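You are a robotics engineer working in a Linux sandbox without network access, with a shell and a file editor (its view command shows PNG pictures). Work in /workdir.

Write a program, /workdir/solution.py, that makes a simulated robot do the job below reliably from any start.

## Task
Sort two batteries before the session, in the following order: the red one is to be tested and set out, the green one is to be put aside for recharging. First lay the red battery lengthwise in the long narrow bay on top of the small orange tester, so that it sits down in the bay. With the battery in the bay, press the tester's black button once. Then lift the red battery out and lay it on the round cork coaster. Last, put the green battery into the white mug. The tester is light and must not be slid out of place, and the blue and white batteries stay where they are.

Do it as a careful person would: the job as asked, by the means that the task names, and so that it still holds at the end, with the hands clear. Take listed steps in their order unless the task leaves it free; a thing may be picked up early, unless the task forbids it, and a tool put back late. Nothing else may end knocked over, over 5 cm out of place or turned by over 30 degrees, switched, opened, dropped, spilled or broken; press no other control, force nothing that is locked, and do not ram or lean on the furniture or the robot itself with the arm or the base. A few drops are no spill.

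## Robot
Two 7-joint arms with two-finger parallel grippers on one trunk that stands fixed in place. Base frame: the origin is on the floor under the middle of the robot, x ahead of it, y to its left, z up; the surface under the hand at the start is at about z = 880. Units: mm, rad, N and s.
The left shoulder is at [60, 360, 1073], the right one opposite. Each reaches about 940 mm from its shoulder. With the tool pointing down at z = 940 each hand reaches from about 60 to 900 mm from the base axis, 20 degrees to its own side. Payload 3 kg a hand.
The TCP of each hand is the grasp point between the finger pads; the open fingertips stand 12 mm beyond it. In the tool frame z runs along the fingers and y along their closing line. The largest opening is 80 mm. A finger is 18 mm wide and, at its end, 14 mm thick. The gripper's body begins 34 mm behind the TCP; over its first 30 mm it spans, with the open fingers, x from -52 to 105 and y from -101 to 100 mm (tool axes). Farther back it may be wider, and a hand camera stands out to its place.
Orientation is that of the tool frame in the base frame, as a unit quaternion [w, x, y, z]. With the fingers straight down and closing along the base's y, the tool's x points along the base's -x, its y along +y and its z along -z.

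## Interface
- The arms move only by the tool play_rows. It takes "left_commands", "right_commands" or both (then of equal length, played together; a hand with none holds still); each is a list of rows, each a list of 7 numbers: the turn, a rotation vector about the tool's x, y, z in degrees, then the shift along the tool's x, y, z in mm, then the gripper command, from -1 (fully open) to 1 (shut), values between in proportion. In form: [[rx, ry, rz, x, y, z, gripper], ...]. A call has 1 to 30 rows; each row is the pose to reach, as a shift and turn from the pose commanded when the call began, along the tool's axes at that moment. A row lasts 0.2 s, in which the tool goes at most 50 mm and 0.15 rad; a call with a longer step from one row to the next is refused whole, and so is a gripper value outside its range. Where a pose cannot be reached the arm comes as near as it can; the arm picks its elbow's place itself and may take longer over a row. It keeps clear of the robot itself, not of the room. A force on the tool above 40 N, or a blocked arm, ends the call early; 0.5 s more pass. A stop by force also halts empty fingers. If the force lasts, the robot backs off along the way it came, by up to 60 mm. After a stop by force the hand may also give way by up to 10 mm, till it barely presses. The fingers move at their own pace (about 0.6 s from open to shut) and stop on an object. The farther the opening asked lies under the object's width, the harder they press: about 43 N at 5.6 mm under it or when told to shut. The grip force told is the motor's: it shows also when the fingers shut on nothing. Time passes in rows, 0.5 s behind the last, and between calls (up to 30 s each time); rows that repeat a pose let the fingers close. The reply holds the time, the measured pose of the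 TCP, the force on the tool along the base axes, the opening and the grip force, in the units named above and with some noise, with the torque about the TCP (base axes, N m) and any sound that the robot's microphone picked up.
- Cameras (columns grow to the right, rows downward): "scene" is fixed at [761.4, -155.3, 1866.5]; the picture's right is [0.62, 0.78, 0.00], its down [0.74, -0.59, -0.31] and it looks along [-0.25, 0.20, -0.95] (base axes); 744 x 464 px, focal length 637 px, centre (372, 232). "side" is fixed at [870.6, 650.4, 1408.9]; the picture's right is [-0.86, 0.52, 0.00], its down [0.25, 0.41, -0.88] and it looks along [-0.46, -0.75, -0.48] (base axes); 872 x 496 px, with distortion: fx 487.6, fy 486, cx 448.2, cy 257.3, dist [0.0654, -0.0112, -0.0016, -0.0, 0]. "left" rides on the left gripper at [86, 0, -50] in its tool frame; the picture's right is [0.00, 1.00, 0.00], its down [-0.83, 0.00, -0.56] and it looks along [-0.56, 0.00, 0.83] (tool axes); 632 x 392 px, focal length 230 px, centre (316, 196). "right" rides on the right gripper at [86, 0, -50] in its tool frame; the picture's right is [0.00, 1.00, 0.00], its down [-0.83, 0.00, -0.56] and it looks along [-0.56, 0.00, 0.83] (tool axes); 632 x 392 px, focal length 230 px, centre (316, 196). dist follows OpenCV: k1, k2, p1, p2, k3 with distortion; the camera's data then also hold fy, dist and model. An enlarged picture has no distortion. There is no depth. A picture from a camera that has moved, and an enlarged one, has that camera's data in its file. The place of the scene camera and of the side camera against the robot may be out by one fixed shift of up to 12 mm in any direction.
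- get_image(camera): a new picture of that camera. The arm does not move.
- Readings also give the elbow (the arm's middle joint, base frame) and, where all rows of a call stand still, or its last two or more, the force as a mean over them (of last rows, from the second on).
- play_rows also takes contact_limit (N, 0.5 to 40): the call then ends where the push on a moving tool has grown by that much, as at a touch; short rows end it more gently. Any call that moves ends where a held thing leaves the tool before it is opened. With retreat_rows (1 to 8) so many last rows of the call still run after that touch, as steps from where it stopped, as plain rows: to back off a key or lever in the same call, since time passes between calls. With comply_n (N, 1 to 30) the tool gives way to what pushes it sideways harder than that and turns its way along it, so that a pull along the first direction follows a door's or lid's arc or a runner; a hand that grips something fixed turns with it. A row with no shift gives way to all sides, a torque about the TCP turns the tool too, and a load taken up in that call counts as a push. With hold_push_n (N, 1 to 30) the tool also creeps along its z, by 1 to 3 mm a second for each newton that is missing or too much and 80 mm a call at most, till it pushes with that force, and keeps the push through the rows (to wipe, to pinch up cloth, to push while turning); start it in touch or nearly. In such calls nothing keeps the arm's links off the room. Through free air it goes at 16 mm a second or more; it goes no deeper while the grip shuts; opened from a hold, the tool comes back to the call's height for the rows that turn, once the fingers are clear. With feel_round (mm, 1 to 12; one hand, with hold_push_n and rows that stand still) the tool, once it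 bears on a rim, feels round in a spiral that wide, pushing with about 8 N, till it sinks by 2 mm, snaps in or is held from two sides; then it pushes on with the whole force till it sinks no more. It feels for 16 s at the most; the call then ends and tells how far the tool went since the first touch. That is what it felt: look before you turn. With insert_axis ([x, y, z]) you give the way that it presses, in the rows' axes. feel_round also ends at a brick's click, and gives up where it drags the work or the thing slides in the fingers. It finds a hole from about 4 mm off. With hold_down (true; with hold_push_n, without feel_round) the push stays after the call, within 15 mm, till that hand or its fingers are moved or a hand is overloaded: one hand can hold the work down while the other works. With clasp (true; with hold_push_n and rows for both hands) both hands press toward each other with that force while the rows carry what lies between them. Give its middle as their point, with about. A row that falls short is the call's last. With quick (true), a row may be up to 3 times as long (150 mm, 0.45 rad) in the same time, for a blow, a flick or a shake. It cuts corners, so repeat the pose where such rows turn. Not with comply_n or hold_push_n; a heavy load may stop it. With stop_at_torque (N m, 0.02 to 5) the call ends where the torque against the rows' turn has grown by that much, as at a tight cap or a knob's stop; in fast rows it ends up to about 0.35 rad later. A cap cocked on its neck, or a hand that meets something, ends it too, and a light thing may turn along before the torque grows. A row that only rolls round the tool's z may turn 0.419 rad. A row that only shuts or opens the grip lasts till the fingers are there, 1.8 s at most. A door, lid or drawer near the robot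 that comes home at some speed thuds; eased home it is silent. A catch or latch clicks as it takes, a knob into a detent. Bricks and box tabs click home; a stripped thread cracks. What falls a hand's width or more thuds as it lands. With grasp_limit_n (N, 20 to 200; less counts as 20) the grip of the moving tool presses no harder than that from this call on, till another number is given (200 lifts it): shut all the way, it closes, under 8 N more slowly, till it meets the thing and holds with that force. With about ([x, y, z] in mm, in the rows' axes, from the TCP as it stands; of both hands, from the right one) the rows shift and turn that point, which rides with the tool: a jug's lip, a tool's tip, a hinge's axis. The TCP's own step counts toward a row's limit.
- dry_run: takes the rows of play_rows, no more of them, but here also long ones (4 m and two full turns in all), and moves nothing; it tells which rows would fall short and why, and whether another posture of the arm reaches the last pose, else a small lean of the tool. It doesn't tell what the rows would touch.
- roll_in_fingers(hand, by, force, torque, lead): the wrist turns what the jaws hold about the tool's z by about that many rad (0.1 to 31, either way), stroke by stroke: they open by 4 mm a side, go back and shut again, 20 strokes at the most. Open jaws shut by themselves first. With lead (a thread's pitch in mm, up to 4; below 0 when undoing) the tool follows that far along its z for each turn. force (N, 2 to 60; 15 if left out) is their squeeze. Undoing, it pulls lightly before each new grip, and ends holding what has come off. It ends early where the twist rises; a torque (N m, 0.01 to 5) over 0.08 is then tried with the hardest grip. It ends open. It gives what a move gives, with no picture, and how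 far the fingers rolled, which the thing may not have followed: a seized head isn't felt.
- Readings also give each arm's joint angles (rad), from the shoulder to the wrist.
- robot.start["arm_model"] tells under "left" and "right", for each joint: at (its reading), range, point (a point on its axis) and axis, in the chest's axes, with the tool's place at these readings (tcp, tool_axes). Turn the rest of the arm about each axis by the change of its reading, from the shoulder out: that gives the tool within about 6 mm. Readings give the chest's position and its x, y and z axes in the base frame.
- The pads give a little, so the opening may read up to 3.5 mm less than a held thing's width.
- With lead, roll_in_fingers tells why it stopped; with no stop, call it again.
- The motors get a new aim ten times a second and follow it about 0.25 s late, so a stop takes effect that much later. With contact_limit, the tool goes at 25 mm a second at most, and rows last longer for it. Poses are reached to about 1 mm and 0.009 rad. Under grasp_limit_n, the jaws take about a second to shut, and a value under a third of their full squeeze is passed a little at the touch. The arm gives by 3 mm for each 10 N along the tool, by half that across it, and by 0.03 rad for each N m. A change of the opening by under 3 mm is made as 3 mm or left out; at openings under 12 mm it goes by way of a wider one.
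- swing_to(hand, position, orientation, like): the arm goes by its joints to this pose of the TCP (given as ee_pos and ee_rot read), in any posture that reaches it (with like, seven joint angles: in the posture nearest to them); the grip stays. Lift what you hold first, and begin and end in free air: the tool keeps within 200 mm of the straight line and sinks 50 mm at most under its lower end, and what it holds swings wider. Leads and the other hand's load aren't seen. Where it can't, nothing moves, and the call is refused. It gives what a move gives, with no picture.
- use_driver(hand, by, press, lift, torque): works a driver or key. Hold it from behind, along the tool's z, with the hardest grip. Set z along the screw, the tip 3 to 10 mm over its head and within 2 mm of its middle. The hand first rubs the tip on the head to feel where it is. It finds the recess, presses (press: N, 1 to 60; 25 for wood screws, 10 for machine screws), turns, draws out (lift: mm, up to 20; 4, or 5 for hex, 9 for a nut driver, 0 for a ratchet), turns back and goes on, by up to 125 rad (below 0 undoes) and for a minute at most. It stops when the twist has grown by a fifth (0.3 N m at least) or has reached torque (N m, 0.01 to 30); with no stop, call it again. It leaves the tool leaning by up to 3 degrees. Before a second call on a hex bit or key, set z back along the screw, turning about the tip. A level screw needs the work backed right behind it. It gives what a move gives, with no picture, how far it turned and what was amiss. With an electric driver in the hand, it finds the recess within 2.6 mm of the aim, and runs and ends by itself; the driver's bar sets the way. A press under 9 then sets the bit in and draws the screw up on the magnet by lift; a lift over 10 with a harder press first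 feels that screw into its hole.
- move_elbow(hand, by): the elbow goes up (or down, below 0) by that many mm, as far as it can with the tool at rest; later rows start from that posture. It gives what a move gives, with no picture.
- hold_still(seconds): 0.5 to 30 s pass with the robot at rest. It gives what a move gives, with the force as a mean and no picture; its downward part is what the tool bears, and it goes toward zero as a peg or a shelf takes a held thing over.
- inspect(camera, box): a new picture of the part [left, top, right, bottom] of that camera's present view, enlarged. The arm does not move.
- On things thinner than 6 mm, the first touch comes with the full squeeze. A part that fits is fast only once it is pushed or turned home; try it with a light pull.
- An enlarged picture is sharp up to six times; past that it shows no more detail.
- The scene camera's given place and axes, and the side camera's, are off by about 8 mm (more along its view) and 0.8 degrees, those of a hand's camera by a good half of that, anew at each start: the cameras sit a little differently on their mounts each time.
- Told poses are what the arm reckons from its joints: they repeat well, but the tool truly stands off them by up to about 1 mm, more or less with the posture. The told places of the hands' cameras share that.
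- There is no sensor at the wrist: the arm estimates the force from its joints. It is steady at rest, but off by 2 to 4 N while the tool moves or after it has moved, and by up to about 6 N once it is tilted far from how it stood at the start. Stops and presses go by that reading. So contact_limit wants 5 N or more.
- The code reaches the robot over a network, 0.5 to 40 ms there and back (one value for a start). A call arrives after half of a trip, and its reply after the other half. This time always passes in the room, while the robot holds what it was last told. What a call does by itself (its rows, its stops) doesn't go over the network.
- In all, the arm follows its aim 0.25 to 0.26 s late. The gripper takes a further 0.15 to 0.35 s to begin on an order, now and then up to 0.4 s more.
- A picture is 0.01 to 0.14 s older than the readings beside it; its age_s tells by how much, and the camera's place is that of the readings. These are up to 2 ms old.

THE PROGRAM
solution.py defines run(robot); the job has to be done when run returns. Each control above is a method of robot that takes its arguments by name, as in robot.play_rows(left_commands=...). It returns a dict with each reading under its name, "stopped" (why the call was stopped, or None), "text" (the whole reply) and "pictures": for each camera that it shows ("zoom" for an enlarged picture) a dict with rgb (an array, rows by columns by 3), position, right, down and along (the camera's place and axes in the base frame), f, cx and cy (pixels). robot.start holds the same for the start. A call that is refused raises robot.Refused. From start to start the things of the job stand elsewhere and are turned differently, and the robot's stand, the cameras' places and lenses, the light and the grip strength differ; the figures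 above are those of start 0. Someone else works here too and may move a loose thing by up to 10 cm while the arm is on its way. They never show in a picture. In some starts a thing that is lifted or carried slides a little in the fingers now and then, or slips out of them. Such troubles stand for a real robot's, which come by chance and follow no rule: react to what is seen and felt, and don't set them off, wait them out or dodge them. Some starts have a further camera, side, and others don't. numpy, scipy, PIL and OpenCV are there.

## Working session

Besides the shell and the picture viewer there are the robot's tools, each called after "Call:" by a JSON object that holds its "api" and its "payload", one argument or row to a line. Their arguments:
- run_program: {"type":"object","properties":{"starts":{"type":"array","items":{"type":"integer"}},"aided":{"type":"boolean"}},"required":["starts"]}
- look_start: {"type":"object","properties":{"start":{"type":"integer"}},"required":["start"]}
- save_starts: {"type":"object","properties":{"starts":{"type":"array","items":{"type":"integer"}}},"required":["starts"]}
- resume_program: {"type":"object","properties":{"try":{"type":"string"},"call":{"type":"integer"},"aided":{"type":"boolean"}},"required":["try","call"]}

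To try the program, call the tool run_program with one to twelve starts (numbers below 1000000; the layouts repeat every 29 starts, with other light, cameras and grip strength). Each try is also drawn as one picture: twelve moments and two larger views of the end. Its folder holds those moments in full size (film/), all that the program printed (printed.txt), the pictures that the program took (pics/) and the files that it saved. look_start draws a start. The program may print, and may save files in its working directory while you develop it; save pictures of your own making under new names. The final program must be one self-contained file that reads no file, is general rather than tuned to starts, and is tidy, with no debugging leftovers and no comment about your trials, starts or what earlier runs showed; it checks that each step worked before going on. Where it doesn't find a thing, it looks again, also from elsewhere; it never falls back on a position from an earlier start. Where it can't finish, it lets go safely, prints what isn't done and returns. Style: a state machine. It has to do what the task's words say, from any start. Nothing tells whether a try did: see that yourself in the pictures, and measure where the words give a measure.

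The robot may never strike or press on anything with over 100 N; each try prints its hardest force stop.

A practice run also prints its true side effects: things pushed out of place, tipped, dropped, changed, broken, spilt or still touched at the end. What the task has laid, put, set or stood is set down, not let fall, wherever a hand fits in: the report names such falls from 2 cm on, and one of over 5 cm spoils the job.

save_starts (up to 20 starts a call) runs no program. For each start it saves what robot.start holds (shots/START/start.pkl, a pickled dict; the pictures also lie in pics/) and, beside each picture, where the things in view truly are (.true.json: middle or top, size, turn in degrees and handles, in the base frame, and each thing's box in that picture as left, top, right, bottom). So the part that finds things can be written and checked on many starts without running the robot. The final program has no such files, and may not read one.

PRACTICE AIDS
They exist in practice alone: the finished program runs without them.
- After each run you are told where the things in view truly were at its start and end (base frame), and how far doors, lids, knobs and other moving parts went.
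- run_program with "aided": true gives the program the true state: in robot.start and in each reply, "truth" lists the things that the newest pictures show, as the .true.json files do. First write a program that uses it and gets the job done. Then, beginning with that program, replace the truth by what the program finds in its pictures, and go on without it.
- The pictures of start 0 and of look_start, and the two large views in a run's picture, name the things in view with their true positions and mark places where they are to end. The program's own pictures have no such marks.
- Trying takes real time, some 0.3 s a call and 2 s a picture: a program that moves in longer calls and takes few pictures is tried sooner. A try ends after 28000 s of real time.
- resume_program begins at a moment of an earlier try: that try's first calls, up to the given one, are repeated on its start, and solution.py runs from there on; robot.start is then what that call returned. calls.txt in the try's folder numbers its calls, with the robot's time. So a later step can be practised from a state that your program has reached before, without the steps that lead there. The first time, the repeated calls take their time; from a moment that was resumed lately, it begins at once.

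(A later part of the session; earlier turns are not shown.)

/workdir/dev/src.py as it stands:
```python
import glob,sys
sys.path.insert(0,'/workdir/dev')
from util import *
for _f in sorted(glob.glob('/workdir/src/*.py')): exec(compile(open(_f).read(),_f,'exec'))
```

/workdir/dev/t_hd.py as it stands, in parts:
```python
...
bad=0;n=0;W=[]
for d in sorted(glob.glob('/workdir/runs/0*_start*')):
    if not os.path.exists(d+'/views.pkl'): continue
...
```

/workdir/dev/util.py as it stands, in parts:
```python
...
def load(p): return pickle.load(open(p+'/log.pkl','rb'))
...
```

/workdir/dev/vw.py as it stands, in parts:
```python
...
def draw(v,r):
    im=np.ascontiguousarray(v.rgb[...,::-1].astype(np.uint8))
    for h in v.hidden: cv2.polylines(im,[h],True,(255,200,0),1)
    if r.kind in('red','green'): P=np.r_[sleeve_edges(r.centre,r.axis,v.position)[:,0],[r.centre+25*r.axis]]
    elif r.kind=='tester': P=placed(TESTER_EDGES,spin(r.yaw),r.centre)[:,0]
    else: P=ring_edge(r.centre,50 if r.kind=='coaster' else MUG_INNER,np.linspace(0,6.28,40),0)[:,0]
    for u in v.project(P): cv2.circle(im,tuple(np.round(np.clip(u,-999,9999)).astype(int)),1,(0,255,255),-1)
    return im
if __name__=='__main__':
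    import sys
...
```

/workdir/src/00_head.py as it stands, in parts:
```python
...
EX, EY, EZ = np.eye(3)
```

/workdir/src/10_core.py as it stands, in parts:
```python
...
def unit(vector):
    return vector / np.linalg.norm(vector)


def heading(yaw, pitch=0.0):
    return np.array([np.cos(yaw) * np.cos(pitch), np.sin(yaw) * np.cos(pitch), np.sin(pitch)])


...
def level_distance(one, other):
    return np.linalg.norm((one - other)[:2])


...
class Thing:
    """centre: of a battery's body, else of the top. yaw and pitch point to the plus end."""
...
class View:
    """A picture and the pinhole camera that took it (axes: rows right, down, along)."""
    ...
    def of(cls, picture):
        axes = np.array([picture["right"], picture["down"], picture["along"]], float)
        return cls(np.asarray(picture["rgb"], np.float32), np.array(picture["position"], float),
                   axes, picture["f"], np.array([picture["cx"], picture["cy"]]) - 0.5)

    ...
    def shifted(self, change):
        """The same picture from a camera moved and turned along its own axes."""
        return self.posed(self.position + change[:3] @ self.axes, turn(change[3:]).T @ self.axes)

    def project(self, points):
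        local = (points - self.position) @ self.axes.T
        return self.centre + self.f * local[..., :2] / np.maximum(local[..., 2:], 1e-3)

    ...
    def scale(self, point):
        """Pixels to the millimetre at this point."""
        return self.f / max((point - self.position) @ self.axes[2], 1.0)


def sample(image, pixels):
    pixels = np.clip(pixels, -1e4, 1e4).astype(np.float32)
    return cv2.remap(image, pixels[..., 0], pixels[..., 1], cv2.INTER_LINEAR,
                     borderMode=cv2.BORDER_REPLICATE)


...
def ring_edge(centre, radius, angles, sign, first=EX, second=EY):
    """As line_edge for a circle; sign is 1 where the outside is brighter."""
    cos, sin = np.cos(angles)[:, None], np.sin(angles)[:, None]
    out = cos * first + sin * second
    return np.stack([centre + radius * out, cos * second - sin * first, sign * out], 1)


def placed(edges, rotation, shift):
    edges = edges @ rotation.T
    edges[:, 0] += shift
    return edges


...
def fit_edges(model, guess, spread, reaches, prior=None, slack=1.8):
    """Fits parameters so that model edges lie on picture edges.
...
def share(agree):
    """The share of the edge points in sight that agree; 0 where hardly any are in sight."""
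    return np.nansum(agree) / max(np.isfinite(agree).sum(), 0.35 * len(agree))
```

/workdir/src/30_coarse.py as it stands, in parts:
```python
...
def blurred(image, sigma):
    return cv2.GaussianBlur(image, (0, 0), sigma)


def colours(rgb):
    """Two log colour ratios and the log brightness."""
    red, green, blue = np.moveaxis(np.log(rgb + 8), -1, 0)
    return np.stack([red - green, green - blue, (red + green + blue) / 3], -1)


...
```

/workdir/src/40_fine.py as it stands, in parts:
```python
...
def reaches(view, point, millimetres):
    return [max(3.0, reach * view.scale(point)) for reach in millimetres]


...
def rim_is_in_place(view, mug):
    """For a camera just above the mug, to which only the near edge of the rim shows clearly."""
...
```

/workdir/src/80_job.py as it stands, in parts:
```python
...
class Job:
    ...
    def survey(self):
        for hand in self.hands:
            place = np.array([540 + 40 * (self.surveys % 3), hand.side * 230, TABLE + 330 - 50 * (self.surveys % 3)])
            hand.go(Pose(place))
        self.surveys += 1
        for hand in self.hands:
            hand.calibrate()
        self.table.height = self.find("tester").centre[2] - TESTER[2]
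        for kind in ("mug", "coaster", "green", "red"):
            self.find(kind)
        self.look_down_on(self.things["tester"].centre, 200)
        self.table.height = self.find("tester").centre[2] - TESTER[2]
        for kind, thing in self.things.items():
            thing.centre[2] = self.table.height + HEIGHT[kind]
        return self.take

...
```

Call:
{"api": "run_program", "payload": {
  "starts": [21,43,55,18,20,23,24,27,28]
}}

```text
start 21: the program ran to its end; ended at 211 s after 128 calls; force stops 0; side effects: mug was pushed out of place; mug is still touched; picture: runs/014_start21/film.png
truly, at the start (base frame, mm): rechargeable battery middle [712.0, 98.0, 887.0], turned -16.0 degrees; battery tester's bay top [558.0, 10.0, 896.0], turned -90.0 degrees; battery test button middle [542.0, -36.0, 906.0], slid to -0.0 (shut 0.0, open 2.0); coaster middle [578.0, 416.0, 883.0], turned 172.0 degrees; rechargeable battery middle [520.0, -340.0, 887.0], turned 117.0 degrees; mug middle [538.0, -256.0, 927.0], turned -174.0 degrees; battery tester middle [558.0, -20.0, 892.0], turned -90.0 degrees
truly, at the end (base frame, mm): rechargeable battery middle [578.0, 416.0, 893.0], turned -90.0 degrees; battery tester's bay top [558.0, 10.0, 896.0], turned -90.0 degrees; battery test button middle [542.0, -36.0, 906.0], slid to -0.0 (shut 0.0, open 2.0); coaster middle [578.0, 416.0, 883.0], turned 172.0 degrees; rechargeable battery middle [478.0, -406.0, 1183.0], turned 90.0 degrees; mug middle [465.0, -408.0, 1216.0], turned 141.0 degrees; elbow mat middle [538.0, 658.0, 883.0], turned 0.0 degrees
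truly, parts that move: battery test button slides from 0 (shut) to 2 (open) mm: -0 at the start, -0 to 2 on the way, -0 at the end; recorder's red button slides from 0 (shut) to 2 (open) mm: -0 at the start, -0 to -0 on the way, -0 at the end; recorder's grey button slides from 0 (shut) to 2 (open) mm: -0 at the start, -0 to -0 on the way, -0 at the end; recorder power switch slides from 0 (shut) to 12 (open) mm: 0 at the start, 0 to 0 on the way, 0 at the end; metronome switch slides from 0 (shut) to 12 (open) mm: 0 at the start, 0 to 0 on the way, 0 at the end; tempo knob turns from 0 (shut) to 270 (open) degrees: -0 at the start, -0 to -0 on the way, -0 at the end; b seven piano key turns from 0 (shut) to 3 (open) degrees: -0 at the start, -0 to -0 on the way, -0 at the end; a seven piano key turns from 0 (shut) to 3 (open) degrees: -0 at the start, -0 to -0 on the way, -0 at the end
put_into_mug: the mug's rim is not round the green battery
put_into_mug: the mug's rim is not round the green battery
lay_aside: there is no free place on the table
lay_aside: there is no free place on the table
lay_aside: there is no free place on the table
lay_aside: there is no free place on the table
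lay_aside: there is no free place on the table
lay_aside: there is no free place on the table
lay_aside: there is no free place on the table
lay_aside: there is no free place on the table
lay_aside: there is no free place on the table
Not done: put the green battery into the mug

start 43: the program ran to its end; ended at 179 s after 114 calls; force stops 0; side effects: none; picture: runs/014_start43/film.png
truly, at the start (base frame, mm): rechargeable battery middle [676.0, 5.0, 887.0], turned 46.0 degrees; battery tester's bay top [630.0, -83.0, 896.0], turned -90.0 degrees; battery test button middle [614.0, -129.0, 906.0], slid to -0.0 (shut 0.0, open 2.0); coaster middle [621.0, 200.0, 883.0], turned -40.0 degrees; rechargeable battery middle [569.0, -384.0, 887.0], turned -166.0 degrees; mug middle [667.0, -434.0, 927.0], turned 70.0 degrees; battery tester middle [630.0, -113.0, 892.0], turned -90.0 degrees; tempo knob middle [838.0, -7.0, 917.0], turned to -0.0 degrees (shut 0.0, open 270.0); metronome switch middle [836.0, -58.0, 915.0], slid to 0.0 (shut 0.0, open 12.0)
truly, at the end (base frame, mm): rechargeable battery middle [622.0, 195.0, 893.0], turned -91.0 degrees; battery tester's bay top [630.0, -83.0, 896.0], turned -90.0 degrees; battery test button middle [614.0, -129.0, 906.0], slid to -0.0 (shut 0.0, open 2.0); coaster middle [621.0, 200.0, 883.0], turned -40.0 degrees; rechargeable battery middle [662.0, -452.0, 894.0], turned -150.0 degrees; mug middle [667.0, -434.0, 927.0], turned 70.0 degrees
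truly, parts that move: battery test button slides from 0 (shut) to 2 (open) mm: -0 at the start, -0 to 2 on the way, -0 at the end; tempo knob turns from 0 (shut) to 270 (open) degrees: -0 at the start, -0 to -0 on the way, -0 at the end; metronome switch slides from 0 (shut) to 12 (open) mm: 0 at the start, 0 to 0 on the way, 0 at the end; recorder power switch slides from 0 (shut) to 12 (open) mm: 0 at the start, 0 to 0 on the way, 0 at the end; recorder's grey button slides from 0 (shut) to 2 (open) mm: -0 at the start, -0 to -0 on the way, -0 at the end; recorder's red button slides from 0 (shut) to 2 (open) mm: -0 at the start, -0 to -0 on the way, -0 at the end; lead test button slides from 0 (shut) to 2 (open) mm: -0 at the start, -0 to -0 on the way, -0 at the end
All done.

start 55: the program ran to its end; ended at 187 s after 131 calls; force stops 0; side effects: none; picture: runs/014_start55/film.png
truly, at the start (base frame, mm): rechargeable battery middle [705.0, 355.0, 887.0], turned -98.0 degrees; battery tester's bay top [695.0, 110.0, 896.0], turned -90.0 degrees; battery test button middle [679.0, 64.0, 906.0], slid to -0.0 (shut 0.0, open 2.0); coaster middle [832.0, 177.0, 883.0], turned -92.0 degrees; rechargeable battery middle [685.0, -160.0, 887.0], turned 53.0 degrees; mug middle [577.0, -240.0, 927.0], turned 44.0 degrees; crumpled lyric sheet middle [799.0, 370.0, 902.0], turned 0.0 degrees; battery tester middle [695.0, 80.0, 892.0], turned -90.0 degrees; recorder power switch middle [840.0, -256.0, 923.0], slid to 0.0 (shut 0.0, open 12.0); recorder's grey button middle [853.0, -187.0, 920.0], slid to -0.0 (shut 0.0, open 2.0); recorder's red button middle [858.0, -142.0, 920.0], slid to -0.0 (shut 0.0, open 2.0)
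truly, at the end (base frame, mm): rechargeable battery middle [835.0, 175.0, 893.0], turned -30.0 degrees; battery tester's bay top [695.0, 110.0, 896.0], turned -90.0 degrees; battery test button middle [679.0, 64.0, 906.0], slid to -0.0 (shut 0.0, open 2.0); coaster middle [832.0, 177.0, 883.0], turned -92.0 degrees; rechargeable battery middle [556.0, -260.0, 894.0], turned 60.0 degrees; mug middle [577.0, -240.0, 927.0], turned 45.0 degrees
truly, parts that move: battery test button slides from 0 (shut) to 2 (open) mm: -0 at the start, -0 to 2 on the way, -0 at the end; recorder power switch slides from 0 (shut) to 12 (open) mm: 0 at the start, 0 to 0 on the way, 0 at the end; recorder's grey button slides from 0 (shut) to 2 (open) mm: -0 at the start, -0 to -0 on the way, -0 at the end; recorder's red button slides from 0 (shut) to 2 (open) mm: -0 at the start, -0 to -0 on the way, -0 at the end; tempo knob turns from 0 (shut) to 270 (open) degrees: -0 at the start, -0 to -0 on the way, -0 at the end; metronome switch slides from 0 (shut) to 12 (open) mm: 0 at the start, 0 to 0 on the way, 0 at the end
All done.

start 18: the program ran to its end; ended at 178 s after 117 calls; force stops 0; side effects: none; picture: runs/014_start18/film.png
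truly, at the start (base frame, mm): rechargeable battery middle [761.0, 176.0, 887.0], turned -160.0 degrees; battery tester's bay top [698.0, 60.0, 896.0], turned -90.0 degrees; battery test button middle [682.0, 14.0, 906.0], slid to -0.0 (shut 0.0, open 2.0); coaster middle [609.0, 302.0, 883.0], turned -85.0 degrees; rechargeable battery middle [714.0, -164.0, 887.0], turned -18.0 degrees; mug middle [652.0, -376.0, 927.0], turned 150.0 degrees; recorder's grey button middle [853.0, -237.0, 920.0], slid to -0.0 (shut 0.0, open 2.0); recorder power switch middle [840.0, -306.0, 923.0], slid to 0.0 (shut 0.0, open 12.0); recorder's red button middle [858.0, -192.0, 920.0], slid to -0.0 (shut 0.0, open 2.0); crumpled lyric sheet middle [799.0, 320.0, 902.0], turned 0.0 degrees; metronome switch middle [836.0, -58.0, 915.0], slid to 0.0 (shut 0.0, open 12.0); desk recorder middle [904.0, -253.0, 899.0], turned -96.0 degrees; battery tester middle [698.0, 30.0, 892.0], turned -90.0 degrees; tempo knob middle [838.0, -7.0, 917.0], turned to -0.0 degrees (shut 0.0, open 270.0); memory card middle [829.0, -406.0, 902.0], turned -76.0 degrees
truly, at the end (base frame, mm): rechargeable battery middle [609.0, 294.0, 893.0], turned -90.0 degrees; battery tester's bay top [698.0, 60.0, 896.0], turned -90.0 degrees; battery test button middle [682.0, 14.0, 906.0], slid to -0.0 (shut 0.0, open 2.0); coaster middle [609.0, 302.0, 883.0], turned -85.0 degrees; rechargeable battery middle [668.0, -385.0, 894.0], turned -15.0 degrees; mug middle [652.0, -376.0, 927.0], turned 150.0 degrees
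truly, parts that move: battery test button slides from 0 (shut) to 2 (open) mm: -0 at the start, -0 to 2 on the way, -0 at the end; recorder's grey button slides from 0 (shut) to 2 (open) mm: -0 at the start, -0 to -0 on the way, -0 at the end; recorder power switch slides from 0 (shut) to 12 (open) mm: 0 at the start, 0 to 0 on the way, 0 at the end; recorder's red button slides from 0 (shut) to 2 (open) mm: -0 at the start, -0 to -0 on the way, -0 at the end; metronome switch slides from 0 (shut) to 12 (open) mm: 0 at the start, 0 to 0 on the way, 0 at the end; tempo knob turns from 0 (shut) to 270 (open) degrees: -0 at the start, -0 to -0 on the way, -0 at the end; c eight piano key turns from 0 (shut) to 3 (open) degrees: -0 at the start, -0 to -0 on the way, -0 at the end; b seven piano key turns from 0 (shut) to 3 (open) degrees: -0 at the start, -0 to -0 on the way, -0 at the end
All done.

start 20: the program ran to its end; ended at 182 s after 126 calls; force stops 0; side effects: none; picture: runs/014_start20/film.png
truly, at the start (base frame, mm): rechargeable battery middle [664.0, 308.0, 887.0], turned -161.0 degrees; battery tester's bay top [563.0, 60.0, 896.0], turned -90.0 degrees; battery test button middle [547.0, 14.0, 906.0], slid to -0.0 (shut 0.0, open 2.0); coaster middle [607.0, 418.0, 883.0], turned 42.0 degrees; rechargeable battery middle [566.0, -138.0, 887.0], turned -91.0 degrees; mug middle [629.0, -288.0, 927.0], turned 84.0 degrees; recorder power switch middle [840.0, -306.0, 923.0], slid to 0.0 (shut 0.0, open 12.0); recorder's grey button middle [853.0, -237.0, 920.0], slid to -0.0 (shut 0.0, open 2.0); recorder's red button middle [858.0, -192.0, 920.0], slid to -0.0 (shut 0.0, open 2.0); battery tester middle [563.0,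 30.0, 892.0], turned -90.0 degrees; memory card middle [829.0, -406.0, 902.0], turned -76.0 degrees; desk recorder middle [904.0, -253.0, 899.0], turned -96.0 degrees; crumpled lyric sheet middle [799.0, 320.0, 902.0], turned 0.0 degrees; metronome switch middle [836.0, -58.0, 915.0], slid to 0.0 (shut 0.0, open 12.0); tempo knob middle [838.0, -7.0, 917.0], turned to -0.0 degrees (shut 0.0, open 270.0); memory card middle [840.0, -450.0, 902.0], turned -76.0 degrees
truly, at the end (base frame, mm): rechargeable battery middle [607.0, 414.0, 893.0], turned -90.0 degrees; battery tester's bay top [563.0, 60.0, 896.0], turned -90.0 degrees; battery test button middle [547.0, 14.0, 906.0], slid to -0.0 (shut 0.0, open 2.0); coaster middle [607.0, 418.0, 883.0], turned 42.0 degrees; rechargeable battery middle [627.0, -306.0, 894.0], turned -90.0 degrees; mug middle [629.0, -288.0, 927.0], turned 84.0 degrees
truly, parts that move: battery test button slides from 0 (shut) to 2 (open) mm: -0 at the start, -0 to 2 on the way, -0 at the end; recorder power switch slides from 0 (shut) to 12 (open) mm: 0 at the start, 0 to 0 on the way, 0 at the end; recorder's grey button slides from 0 (shut) to 2 (open) mm: -0 at the start, -0 to -0 on the way, -0 at the end; recorder's red button slides from 0 (shut) to 2 (open) mm: -0 at the start, -0 to -0 on the way, -0 at the end; metronome switch slides from 0 (shut) to 12 (open) mm: 0 at the start, 0 to 0 on the way, 0 at the end; tempo knob turns from 0 (shut) to 270 (open) degrees: -0 at the start, -0 to -0 on the way, -0 at the end; c eight piano key turns from 0 (shut) to 3 (open) degrees: -0 at the start, -0 to -0 on the way, -0 at the end; b seven piano key turns from 0 (shut) to 3 (open) degrees: -0 at the start, -0 to -0 on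 the way, -0 at the end
All done.

start 23: the program ran to its end; ended at 178 s after 118 calls; force stops 0; side effects: none; picture: runs/014_start23/film.png
truly, at the start (base frame, mm): rechargeable battery middle [674.0, 286.0, 887.0], turned -146.0 degrees; battery tester's bay top [551.0, 60.0, 896.0], turned -90.0 degrees; battery test button middle [535.0, 14.0, 906.0], slid to -0.0 (shut 0.0, open 2.0); coaster middle [544.0, 467.0, 883.0], turned -87.0 degrees; rechargeable battery middle [503.0, -119.0, 887.0], turned -122.0 degrees; mug middle [564.0, -435.0, 927.0], turned -157.0 degrees; battery tester middle [551.0, 30.0, 892.0], turned -90.0 degrees
truly, at the end (base frame, mm): rechargeable battery middle [544.0, 459.0, 893.0], turned -90.0 degrees; battery tester's bay top [551.0, 60.0, 896.0], turned -90.0 degrees; battery test button middle [535.0, 14.0, 906.0], slid to -0.0 (shut 0.0, open 2.0); coaster middle [544.0, 467.0, 883.0], turned -87.0 degrees; rechargeable battery middle [580.0, -428.0, 894.0], turned -120.0 degrees; mug middle [564.0, -435.0, 927.0], turned -156.0 degrees
truly, parts that move: battery test button slides from 0 (shut) to 2 (open) mm: -0 at the start, -0 to 2 on the way, -0 at the end; recorder power switch slides from 0 (shut) to 12 (open) mm: 0 at the start, 0 to 0 on the way, 0 at the end; recorder's grey button slides from 0 (shut) to 2 (open) mm: -0 at the start, -0 to -0 on the way, -0 at the end; recorder's red button slides from 0 (shut) to 2 (open) mm: -0 at the start, -0 to -0 on the way, -0 at the end; tempo knob turns from 0 (shut) to 270 (open) degrees: -0 at the start, -0 to -0 on the way, -0 at the end; metronome switch slides from 0 (shut) to 12 (open) mm: 0 at the start, 0 to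 0 on the way, 0 at the end; c eight piano key turns from 0 (shut) to 3 (open) degrees: -0 at the start, -0 to -0 on the way, -0 at the end; b seven piano key turns from 0 (shut) to 3 (open) degrees: -0 at the start, -0 to -0 on the way, -0 at the end
All done.

start 24: the program ran to its end; ended at 200 s after 134 calls; force stops 0; side effects: none; picture: runs/014_start24/film.png
truly, at the start (base frame, mm): rechargeable battery middle [680.0, 112.0, 887.0], turned 122.0 degrees; battery tester's bay top [682.0, 10.0, 896.0], turned -90.0 degrees; battery test button middle [666.0, -36.0, 906.0], slid to -0.0 (shut 0.0, open 2.0); coaster middle [686.0, 348.0, 883.0], turned 6.0 degrees; rechargeable battery middle [611.0, -180.0, 887.0], turned -55.0 degrees; mug middle [652.0, -453.0, 927.0], turned 148.0 degrees; recorder power switch middle [840.0, -356.0, 923.0], slid to 0.0 (shut 0.0, open 12.0); recorder's grey button middle [853.0, -287.0, 920.0], slid to -0.0 (shut 0.0, open 2.0); recorder's red button middle [858.0, -242.0, 920.0], slid to -0.0 (shut 0.0, open 2.0); battery tester middle [682.0, -20.0, 892.0], turned -90.0 degrees; metronome switch middle [836.0, -108.0, 915.0], slid to 0.0 (shut 0.0, open 12.0); desk recorder middle [904.0, -303.0, 899.0], turned -96.0 degrees; memory card middle [829.0, -456.0, 902.0], turned -76.0 degrees; tempo knob middle [838.0, -57.0, 917.0], turned to -0.0 degrees (shut 0.0, open 270.0)
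truly, at the end (base frame, mm): rechargeable battery middle [687.0, 351.0, 893.0], turned -90.0 degrees; battery tester's bay top [682.0, 10.0, 896.0], turned -90.0 degrees; battery test button middle [666.0, -36.0, 906.0], slid to -0.0 (shut 0.0, open 2.0); coaster middle [686.0, 348.0, 883.0], turned 6.0 degrees; rechargeable battery middle [668.0, -462.0, 894.0], turned -60.0 degrees; mug middle [652.0, -453.0, 927.0], turned 148.0 degrees; elbow mat middle [538.0, 658.0, 883.0], turned 0.0 degrees
truly, parts that move: battery test button slides from 0 (shut) to 2 (open) mm: -0 at the start, -0 to 2 on the way, -0 at the end; recorder power switch slides from 0 (shut) to 12 (open) mm: 0 at the start, 0 to 0 on the way, 0 at the end; recorder's grey button slides from 0 (shut) to 2 (open) mm: -0 at the start, -0 to -0 on the way, -0 at the end; recorder's red button slides from 0 (shut) to 2 (open) mm: -0 at the start, -0 to -0 on the way, -0 at the end; metronome switch slides from 0 (shut) to 12 (open) mm: 0 at the start, 0 to 0 on the way, 0 at the end; tempo knob turns from 0 (shut) to 270 (open) degrees: -0 at the start, -0 to -0 on the way, -0 at the end; c eight piano key turns from 0 (shut) to 3 (open) degrees: -0 at the start, -0 to -0 on the way, -0 at the end; b seven piano key turns from 0 (shut) to 3 (open) degrees: -0 at the start, -0 to -0 on the way, -0 at the end
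All done.

start 27: the program ran to its end; ended at 197 s after 140 calls; force stops 0; side effects: none; picture: runs/014_start27/film.png
truly, at the start (base frame, mm): rechargeable battery middle [650.0, 175.0, 887.0], turned 25.0 degrees; battery tester's bay top [630.0, 101.0, 896.0], turned -90.0 degrees; battery test button middle [614.0, 55.0, 906.0], slid to -0.0 (shut 0.0, open 2.0); coaster middle [632.0, 301.0, 883.0], turned 79.0 degrees; rechargeable battery middle [592.0, -69.0, 887.0], turned 8.0 degrees; mug middle [585.0, -272.0, 927.0], turned -171.0 degrees; recorder's grey button middle [853.0, -237.0, 920.0], slid to -0.0 (shut 0.0, open 2.0); crumpled lyric sheet middle [799.0, 320.0, 902.0], turned 0.0 degrees; recorder's red button middle [858.0, -192.0, 920.0], slid to -0.0 (shut 0.0, open 2.0); recorder power switch middle [840.0, -306.0, 923.0], slid to 0.0 (shut 0.0, open 12.0); battery tester middle [630.0, 71.0, 892.0], turned -90.0 degrees; metronome switch middle [836.0, -58.0, 915.0], slid to 0.0 (shut 0.0, open 12.0)
truly, at the end (base frame, mm): rechargeable battery middle [633.0, 303.0, 893.0], turned -90.0 degrees; battery tester's bay top [630.0, 101.0, 896.0], turned -90.0 degrees; battery test button middle [614.0, 55.0, 906.0], slid to -0.0 (shut 0.0, open 2.0); coaster middle [632.0, 301.0, 883.0], turned 79.0 degrees; rechargeable battery middle [604.0, -268.0, 894.0], turned -15.0 degrees; mug middle [585.0, -272.0, 927.0], turned -171.0 degrees
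truly, parts that move: battery test button slides from 0 (shut) to 2 (open) mm: -0 at the start, -0 to 2 on the way, -0 at the end; recorder's grey button slides from 0 (shut) to 2 (open) mm: -0 at the start, -0 to -0 on the way, -0 at the end; recorder's red button slides from 0 (shut) to 2 (open) mm: -0 at the start, -0 to -0 on the way, -0 at the end; recorder power switch slides from 0 (shut) to 12 (open) mm: 0 at the start, 0 to 0 on the way, 0 at the end; metronome switch slides from 0 (shut) to 12 (open) mm: 0 at the start, 0 to 0 on the way, 0 at the end; tempo knob turns from 0 (shut) to 270 (open) degrees: -0 at the start, -0 to -0 on the way, -0 at the end; c eight piano key turns from 0 (shut) to 3 (open) degrees: -0 at the start, -0 to -0 on the way, -0 at the end
put_into_mug: the mug's rim is not round the green battery
All done.

start 28: the program ran to its end; ended at 185 s after 125 calls; force stops 0; side effects: none; picture: runs/014_start28/film.png
truly, at the start (base frame, mm): rechargeable battery middle [706.0, 6.0, 887.0], turned 137.0 degrees; battery tester's bay top [630.0, -100.0, 896.0], turned -90.0 degrees; battery test button middle [614.0, -146.0, 906.0], slid to -0.0 (shut 0.0, open 2.0); coaster middle [528.0, 205.0, 883.0], turned 159.0 degrees; rechargeable battery middle [643.0, -374.0, 887.0], turned 144.0 degrees; mug middle [706.0, -579.0, 927.0], turned 21.0 degrees; battery tester middle [630.0, -130.0, 892.0], turned -90.0 degrees; tempo knob middle [838.0, -7.0, 917.0], turned to -0.0 degrees (shut 0.0, open 270.0)
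truly, at the end (base frame, mm): rechargeable battery middle [529.0, 206.0, 893.0], turned -90.0 degrees; battery tester's bay top [630.0, -100.0, 896.0], turned -90.0 degrees; battery test button middle [614.0, -146.0, 906.0], slid to -0.0 (shut 0.0, open 2.0); coaster middle [528.0, 205.0, 883.0], turned 159.0 degrees; rechargeable battery middle [690.0, -585.0, 894.0], turned 150.0 degrees; mug middle [706.0, -579.0, 927.0], turned 21.0 degrees
truly, parts that move: battery test button slides from 0 (shut) to 2 (open) mm: -0 at the start, -0 to 2 on the way, -0 at the end; tempo knob turns from 0 (shut) to 270 (open) degrees: -0 at the start, -0 to -0 on the way, -0 at the end; recorder power switch slides from 0 (shut) to 12 (open) mm: 0 at the start, 0 to 0 on the way, 0 at the end; recorder's grey button slides from 0 (shut) to 2 (open) mm: -0 at the start, -0 to -0 on the way, -0 at the end; recorder's red button slides from 0 (shut) to 2 (open) mm: -0 at the start, -0 to -0 on the way, -0 at the end; metronome switch slides from 0 (shut) to 12 (open) mm: 0 at the start, 0 to 0 on the way, 0 at the end; lead test button slides from 0 (shut) to 2 (open) mm: -0 at the start, -0 to -0 on the way, -0 at the end
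All done.
```

```bash
cd /workdir && python dev/st.py 014
```

```text
014_start18 mq 0.74 0.77 | minq t1.00 m0.77 c0.98 g0.94 r0.66 | none {'mug': 1, 'green': 1} | td -0.26 -0.49 -0.3 | mv | aside 0
     load -0.1/10.3 -0.8/10.5 -0.7/14.1 -0.7/14.1 1.2/8.1 0.1/8.6
014_start20 mq 0.72 0.81 | minq t0.98 m0.80 c0.96 g0.94 r0.91 | none {} | td 1.29 0.03 0.31 | mv | aside 0
     load 0.4/9.6 -0.3/13.4 0.0/14.2 -0.1/16.4 2.0/7.7 1.5/8.6
014_start21 mq 0.78 0.82 | minq t0.99 m0.80 c1.00 g0.94 r0.91 | none {'red': 2} | td 0.0 -0.21 -1.08 45.22 | mv | aside 10
     load -0.5/10.3 -0.8/10.4 1.3/14.3 1.0/14.5 6.4/7.3 7.6/6.5 7.9/6.4 6.2/7.3 
     !! SETBACK put_into_mug the mug's rim is not round the green battery 
     !! SETBACK put_into_mug the mug's rim is not round the green battery 
     !! SETBACK lay_aside there is no free place on the table 
     !! SETBACK lay_aside there is no free place on the table 
     !! SETBACK lay_aside there is no free place on the table 
     !! SETBACK lay_aside there is no free place on the table 
     !! SETBACK lay_aside there is no free place on the table 
     !! SETBACK lay_aside there is no free place on the table 
     !! SETBACK lay_aside there is no free place on the table 
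     !! SETBACK lay_aside there is no free place on the table 
     !! SETBACK lay_aside there is no free place on the table 
     !! SETBACK lay_aside there is no free place on the table
014_start23 mq 0.86 0.8 | minq t0.98 m0.88 c0.98 g0.97 r0.66 | none {} | td -0.2 0.07 0.05 | mv | aside 0
     load 0.1/9.7 -0.2/9.7 -0.4/14.2 -0.6/14.4 2.6/7.2 2.3/7.4
014_start24 mq 0.84 0.79 | minq t0.98 m0.88 c0.95 g0.94 r0.75 | none {'red': 1} | td -0.01 -0.09 -1.24 | mv | aside 0
     load 1.0/9.8 1.2/9.8 -1.4/14.2 -1.5/15.6 2.1/8.2 1.0/8.8
014_start27 mq 0.81 0.77 | minq t0.98 m0.76 c0.97 g0.91 r0.78 | none {'green': 1, 'red': 5} | td 0.02 0.12 0.03 | mv | aside 0
     load 1.0/10.4 0.4/12.1 -0.2/13.9 -0.6/16.1 3.2/7.2 2.6/7.5 2.5/7.6 2.5/7.5 
     !! SETBACK put_into_mug the mug's rim is not round the green battery
014_start28 mq 0.85 0.78 | minq t0.99 m0.67 c0.93 g0.91 r0.91 | none {'green': 2} | td -0.17 -0.1 0.16 | mv green+20 green+18 | aside 0
     load -0.0/9.7 -0.1/9.7 1.7/13.2 1.0/13.4 0.5/8.9 2.9/7.5
014_start43 mq 0.79 0.86 | minq t0.97 m0.85 c0.98 g0.97 r0.66 | none {} | td -0.18 -0.18 0.39 | mv | aside 0
     load 0.4/10.3 -0.0/11.4 0.4/14.2 -0.0/14.3 0.8/7.3 0.3/7.6
014_start55 mq 0.79 0.81 | minq t0.92 m0.78 c0.90 g0.97 r0.91 | none {'green': 1, 'coaster': 2, 'red': 2} | td 0.33 0.28 0.25 | mv | aside 0
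     load 0.4/10.2 0.2/10.2 -0.7/14.1 -0.6/13.8 -1.6/12.5 -1.6/12.7
```

```bash
cd /workdir && sed -n '/== put_into_mug/,$p' runs/014_start21/trace.txt | grep -v "fit\|sight" | cut -c1-170 | sed 's/placing.*->/placing ->/' | head -48; ls runs/014_start21/pics | tail -22; ls runs/014_start27/pics | tail -16
```

```text
== put_into_mug t=155.1 cpu=17
   placing -> plan(right [557.1, -251.7, 964.1] yaw60 t0.00 s
   go right [518.2, -342.5, 1021.7] yaw55 t-0.30 -> None @[518.0, -342.8, 1022.1] yaw55 t-0.30 F[-0.6, 0.3, -0.2] w12.9  
   go right [557.1, -251.7, 1026.1] yaw60 t0.00 -> None @[557.1, -251.8, 1025.6] yaw60 t-0.00 F[-2.4, -1.7, 1.1] w12.9  
   check_load right -> None green[7.6, -0.0, 6.5] yaw0.2 p-18.0 q0.88
   placing -> plan(right [557.2, -251.6, 964.1] yaw60 t0.00 
   shift right [-0.0, -0.0, -61.52] 4.0 -> False @[557.7, -252.3, 964.2] yaw60 t-0.00 F[-1.0, 0.4, 0.9] w12.9  
!! SETBACK put_into_mug the mug's rim is not round the green battery
   shift right [0.0, 0.0, 38.0] 6 -> False @[557.2, -252.3, 1002.2] yaw60 t-0.00 F[-2.0, 0.2, -1.2] w12.9  
== check_grip t=166.4 cpu=17
   check_load right -> None green[7.9, -0.0, 6.4] yaw0.3 p-18.0 q0.66
   placing -> plan(right [558.0, -252.0, 964.1] yaw45 t0.00 
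== put_into_mug t=166.4 cpu=17
   placing -> plan(right [558.0, -252.0, 964.1] yaw45 t0.00 
   go right [557.2, -252.3, 1020.1] yaw60 t-0.00 -> None @[556.9, -252.1, 1019.7] yaw60 t-0.00 F[-2.4, -1.9, 0.8] w12.9  
   go right [558.0, -252.0, 1026.1] yaw45 t0.00 -> None @[557.7, -251.7, 1027.0] yaw45 t-0.00 F[-1.0, -0.3, 0.7] w12.9  
   check_load right -> None green[6.2, 0.0, 7.3] yaw-0.0 p-17.8 q0.91
   placing -> plan(right [557.4, -252.3, 964.1] yaw45 t0.00 
   go right [557.4, -252.3, 1027.0] yaw45 t0.00 -> None @[558.3, -252.7, 1027.0] yaw45 t-0.00 F[-0.4, 0.4, 0.4] w12.9  
   go right [557.4, -252.3, 1027.0] yaw45 t0.00 -> None @[556.9, -251.9, 1026.8] yaw45 t0.00 F[-0.6, -1.4, -0.5] w12.9  
   go right [557.4, -252.3, 1026.8] yaw45 t0.00 -> None @[557.4, -253.0, 1026.6] yaw45 t-0.00 F[-0.4, -0.7, -0.2] w12.9  
   shift right [-0.0, -0.0, -62.52] 4.0 -> False @[557.7, -252.9, 964.2] yaw45 t-0.00 F[-1.0, -2.0, -0.1] w12.9  
!! SETBACK put_into_mug the mug's rim is not round the green battery
   shift right [0.0, 0.0, 38.0] 6 -> False @[557.3, -252.7, 1002.1] yaw45 t-0.00 F[-2.5, -1.9, 0.6] w12.9  
== lay_aside t=179.3 cpu=17
   placing -> None 
   placing -> None 
   placing -> None 
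   placing -> None 
   placing -> None 
   placing -> None 
   placing -> None 
   placing -> None 
   placing -> None 
   placing -> None 
   placing -> None 
   placing -> None 
   placing -> None 
   placing -> None 
   placing -> None 
   placing -> None 
   placing -> None 
   placing -> None 
   placing -> None 
   placing -> None 
   placing -> None 
   placing -> None 
   placing -> None 
110_zoom.json
110_zoom.png
114_zoom.json
114_zoom.png
119_zoom.json
119_zoom.png
125_zoom.json
125_zoom.png
129_zoom.json
129_zoom.png
130_zoom.json
130_zoom.png
132_zoom.json
132_zoom.png
134_zoom.json
134_zoom.png
138_zoom.json
138_zoom.png
139_zoom.json
139_zoom.png
144_zoom.json
144_zoom.png
156_zoom.json
156_zoom.png
157_left.json
157_left.png
158_zoom.json
158_zoom.png
159_zoom.json
159_zoom.png
160_right.json
160_right.png
161_zoom.json
161_zoom.png
162_zoom.json
162_zoom.png
166_zoom.json
166_zoom.png
```

```bash
cd /workdir/dev && cat > t_rim.py <<'EOF'
from vw import *
from truths import *
import json,os
def rimviews():
    out=[]
    for d in sorted(glob.glob('/workdir/runs/0*_start*')):
        if not os.path.exists(d+'/trace.txt'): continue
        tr=open(d+'/trace.txt').read().splitlines()
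        cal={l.split()[1]:np.array(json.loads(l[l.index('['):]))/[1,1,1,57,57,57] for l in tr if l.strip().startswith('calibrate')}
        mugs=[np.array(json.loads(l[l.rindex('-> mug')+6:].split(']')[0]+']')) for l in tr if '-> mug' in l and 'sight' in l]
        for f in sorted(glob.glob(d+'/pics/*_zoom.json')):
            j=json.load(open(f)); j=j.get('camera',j) if isinstance(j.get('camera'),dict) else j
            p=np.array(j['position'])
            if 990<p[2]<1030 and level_distance(p,mugs[-1])<105 and abs(np.array(j['along'])@unit((mugs[-1]-p)*[1,1,0]))>.4 and j['f']<700:
                j['rgb']=cv2.imread(f[:-5]+'.png')[...,::-1]; m=min(mugs[-3:],key=lambda m:0)
                out.append((d[-11:]+f[-14:-10],View.of(j).shifted(cal['right']),Thing('mug',mugs[-2])))
    return out
if __name__=='__main__':
    R=rimviews(); ims=[]
    for n,v,g in R:
        ok=rim_is_in_place(v,g)
        print(n,ok,[sum(rim_is_in_place(v,replace(g,centre=g.centre+d*heading(w))) for w in np.arange(0,6.2,.785)) for d in (2,12,20,40)])
        if not ok: ims.append(draw(v,g))
    if ims: cv2.imwrite('m.png',np.concatenate(ims[:3],1))
EOF
python t_rim.py
```

```text
/009_start0/169 True [np.int64(5), np.int64(0), np.int64(0), np.int64(0)]
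/009_start0/177 True [np.int64(5), np.int64(0), np.int64(0), np.int64(0)]
/009_start2/136 True [np.int64(7), np.int64(0), np.int64(0), np.int64(0)]
/009_start2/145 True [np.int64(8), np.int64(0), np.int64(0), np.int64(0)]
/009_start2/183 True [np.int64(7), np.int64(0), np.int64(0), np.int64(0)]
/009_start2/193 True [np.int64(8), np.int64(0), np.int64(0), np.int64(0)]
/009_start3/148 True [np.int64(8), np.int64(0), np.int64(0), np.int64(0)]
/009_start3/157 True [np.int64(8), np.int64(0), np.int64(0), np.int64(0)]
/009_start3/191 True [np.int64(8), np.int64(0), np.int64(0), np.int64(0)]
/009_start4/150 True [np.int64(8), np.int64(0), np.int64(0), np.int64(0)]
/009_start5/135 True [np.int64(8), np.int64(0), np.int64(0), np.int64(0)]
/009_start5/171 True [np.int64(8), np.int64(0), np.int64(0), np.int64(0)]
/009_start5/181 True [np.int64(8), np.int64(0), np.int64(0), np.int64(0)]
/009_start6/143 True [np.int64(8), np.int64(0), np.int64(0), np.int64(0)]
012_start10/150 True [np.int64(8), np.int64(0), np.int64(0), np.int64(0)]
012_start11/142 True [np.int64(8), np.int64(0), np.int64(0), np.int64(0)]
012_start12/140 True [np.int64(8), np.int64(0), np.int64(0), np.int64(0)]
012_start13/138 True [np.int64(6), np.int64(0), np.int64(0), np.int64(0)]
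012_start14/136 True [np.int64(8), np.int64(0), np.int64(0), np.int64(0)]
/012_start7/138 True [np.int64(8), np.int64(0), np.int64(0), np.int64(0)]
/012_start8/133 True [np.int64(8), np.int64(0), np.int64(0), np.int64(0)]
/012_start9/130 True [np.int64(8), np.int64(0), np.int64(0), np.int64(0)]
013_start15/127 True [np.int64(8), np.int64(0), np.int64(0), np.int64(0)]
013_start16/130 True [np.int64(8), np.int64(0), np.int64(0), np.int64(0)]
013_start17/139 True [np.int64(8), np.int64(0), np.int64(0), np.int64(0)]
013_start19/133 True [np.int64(8), np.int64(0), np.int64(0), np.int64(0)]
013_start22/139 True [np.int64(8), np.int64(0), np.int64(0), np.int64(0)]
013_start25/140 True [np.int64(8), np.int64(0), np.int64(0), np.int64(0)]
013_start26/140 True [np.int64(8), np.int64(0), np.int64(0), np.int64(0)]
014_start18/132 True [np.int64(3), np.int64(0), np.int64(0), np.int64(0)]
014_start20/141 True [np.int64(8), np.int64(0), np.int64(0), np.int64(0)]
014_start21/132 False [np.int64(5), np.int64(0), np.int64(0), np.int64(0)]
014_start21/144 False [np.int64(6), np.int64(0), np.int64(0), np.int64(0)]
014_start23/132 True [np.int64(8), np.int64(0), np.int64(0), np.int64(0)]
014_start24/151 True [np.int64(8), np.int64(0), np.int64(0), np.int64(0)]
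014_start27/136 False [np.int64(3), np.int64(0), np.int64(0), np.int64(0)]
014_start27/147 False [np.int64(5), np.int64(0), np.int64(0), np.int64(0)]
014_start28/140 True [np.int64(8), np.int64(0), np.int64(0), np.int64(0)]
014_start43/128 True [np.int64(8), np.int64(0), np.int64(0), np.int64(0)]
014_start55/143 True [np.int64(8), np.int64(0), np.int64(0), np.int64(0)]
```

View /workdir/dev/m.png

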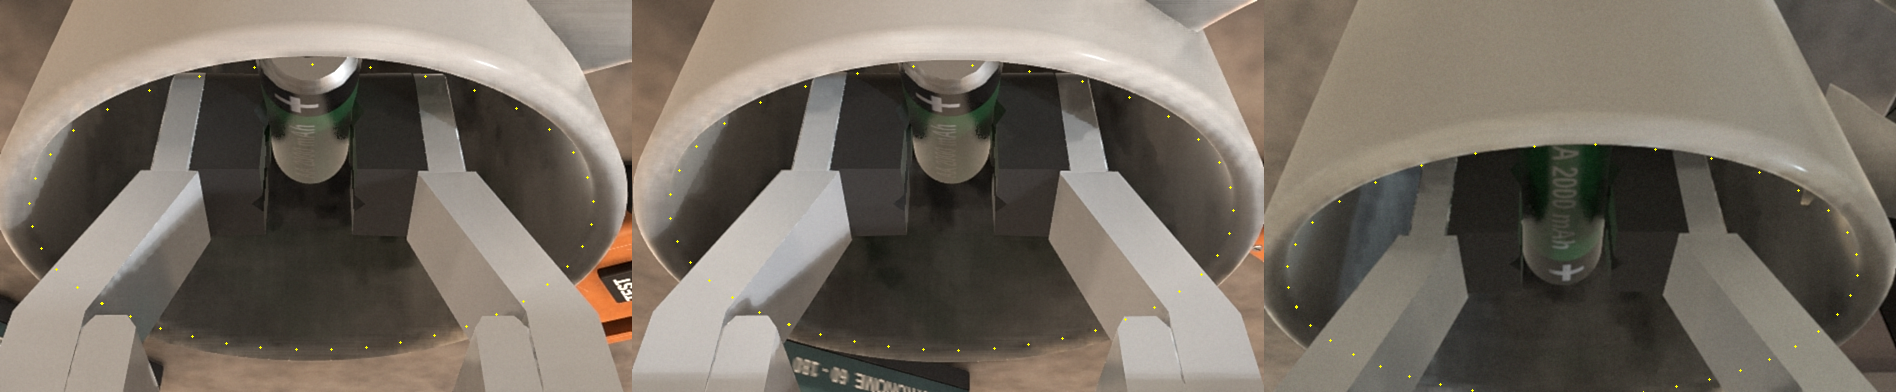

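```bash
cd /workdir/dev && cat > t_rim2.py <<'EOF'
from t_rim import *
R=rimviews()
def score(view,mug,a,b,th,span):
    image = colours(blurred(view.rgb, 2.0))[..., 2]
    x, y, _ = view.position - mug.centre
    angles=np.arctan2(y, x) + np.linspace(-span, span, 30)
    o,i=(sample(image,view.project(ring_edge(mug.centre,r,angles,0)[None,:,0])) for r in (a,b))
    return np.mean(o-i>th)
for a,b,th,span in ((42,31,.15,1.3),(41,30,.15,1.5),(42,30,.25,1.4),(41,31,.1,1.5),(43,29,.2,1.3)):
    P=[score(v,replace(g,centre=g.centre+1.5*heading(w)),a,b,th,span) for n,v,g in R for w in (0,2,4)]
    N={d:np.percentile([score(v,replace(g,centre=g.centre+d*heading(w)),a,b,th,span) for n,v,g in R[::2] for w in np.arange(0,6.2,.785)],[95,100]).round(2).tolist() for d in (15,25,40,70)}
    print(a,b,th,span,np.percentile(P,[0,5,50]).round(2),N)
EOF
python t_rim2.py
```

```text
42 31 0.15 1.3 [0.77 0.83 0.97] {15: [0.53, 0.63], 25: [0.63, 0.7], 40: [0.57, 0.8], 70: [0.4, 0.67]}
41 30 0.15 1.5 [0.7  0.83 0.93] {15: [0.6, 0.7], 25: [0.63, 0.7], 40: [0.57, 0.8], 70: [0.4, 0.6]}
42 30 0.25 1.4 [0.7  0.77 0.93] {15: [0.5, 0.6], 25: [0.6, 0.7], 40: [0.47, 0.7], 70: [0.33, 0.6]}
41 31 0.1 1.5 [0.8  0.83 0.97] {15: [0.6, 0.7], 25: [0.63, 0.73], 40: [0.57, 0.83], 70: [0.47, 0.6]}
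43 29 0.2 1.3 [0.67 0.76 0.9 ] {15: [0.57, 0.67], 25: [0.63, 0.73], 40: [0.6, 0.77], 70: [0.37, 0.67]}
```

```bash
cd /workdir/dev && cat > t_rim2.py <<'EOF'
from t_rim import *
R=rimviews()
def score(view,mug,rad,z,span,slack,least,blur):
    image = colours(blurred(view.rgb, blur))[..., 2]
    x, y, _ = view.position - mug.centre
    arc = ring_edge(z * EZ, rad, np.arctan2(y, x) + np.linspace(-span, span, 30), 1)
    def model(p):
        return [(replace(view, hidden=()), image, placed(arc, np.eye(3), p), least)]
    p, agree = fit_edges(model, mug.centre, [3, 3, 0.3], reaches(view, mug.centre, (4, 2, 1.5)), slack=slack*view.scale(mug.centre))
    return share(agree)*(level_distance(p, mug.centre) < 6)
for P_ in ((36.5,0,1.2,.8,.08,1),(36.5,0,1.4,.8,.06,1),(36.5,0,1.4,.6,.08,1),(37,0,1.4,.8,.1,1.5),(36.5,0,1.0,.6,.1,1)):
    P=[score(v,replace(g,centre=g.centre+1.5*heading(w)),*P_) for n,v,g in R for w in (0,2,4)]
    N={d:np.percentile([score(v,replace(g,centre=g.centre+d*heading(w)),*P_) for n,v,g in R[::3] for w in np.arange(0,6.2,.785)],[95,100]).round(2).tolist() for d in (15,25,40,70)}
    print(P_,np.percentile(P,[0,5,50]).round(2),N)
EOF
python t_rim2.py
```

```text
(36.5, 0, 1.2, 0.8, 0.08, 1) [0.63 0.7  0.87] {15: [0.35, 0.44], 25: [0.43, 0.53], 40: [0.38, 0.58], 70: [0.28, 0.59]}
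(36.5, 0, 1.4, 0.8, 0.06, 1) [0.6  0.63 0.8 ] {15: [0.4, 0.54], 25: [0.46, 0.57], 40: [0.47, 0.67], 70: [0.41, 0.57]}
(36.5, 0, 1.4, 0.6, 0.08, 1) [0.5  0.6  0.73] {15: [0.33, 0.43], 25: [0.37, 0.57], 40: [0.41, 0.5], 70: [0.29, 0.48]}
(37, 0, 1.4, 0.8, 0.1, 1.5) [0.57 0.63 0.73] {15: [0.28, 0.35], 25: [0.36, 0.41], 40: [0.38, 0.64], 70: [0.31, 0.57]}
(36.5, 0, 1.0, 0.6, 0.1, 1) [0.7  0.8  0.93] {15: [0.26, 0.31], 25: [0.29, 0.5], 40: [0.29, 0.43], 70: [0.25, 0.61]}
```

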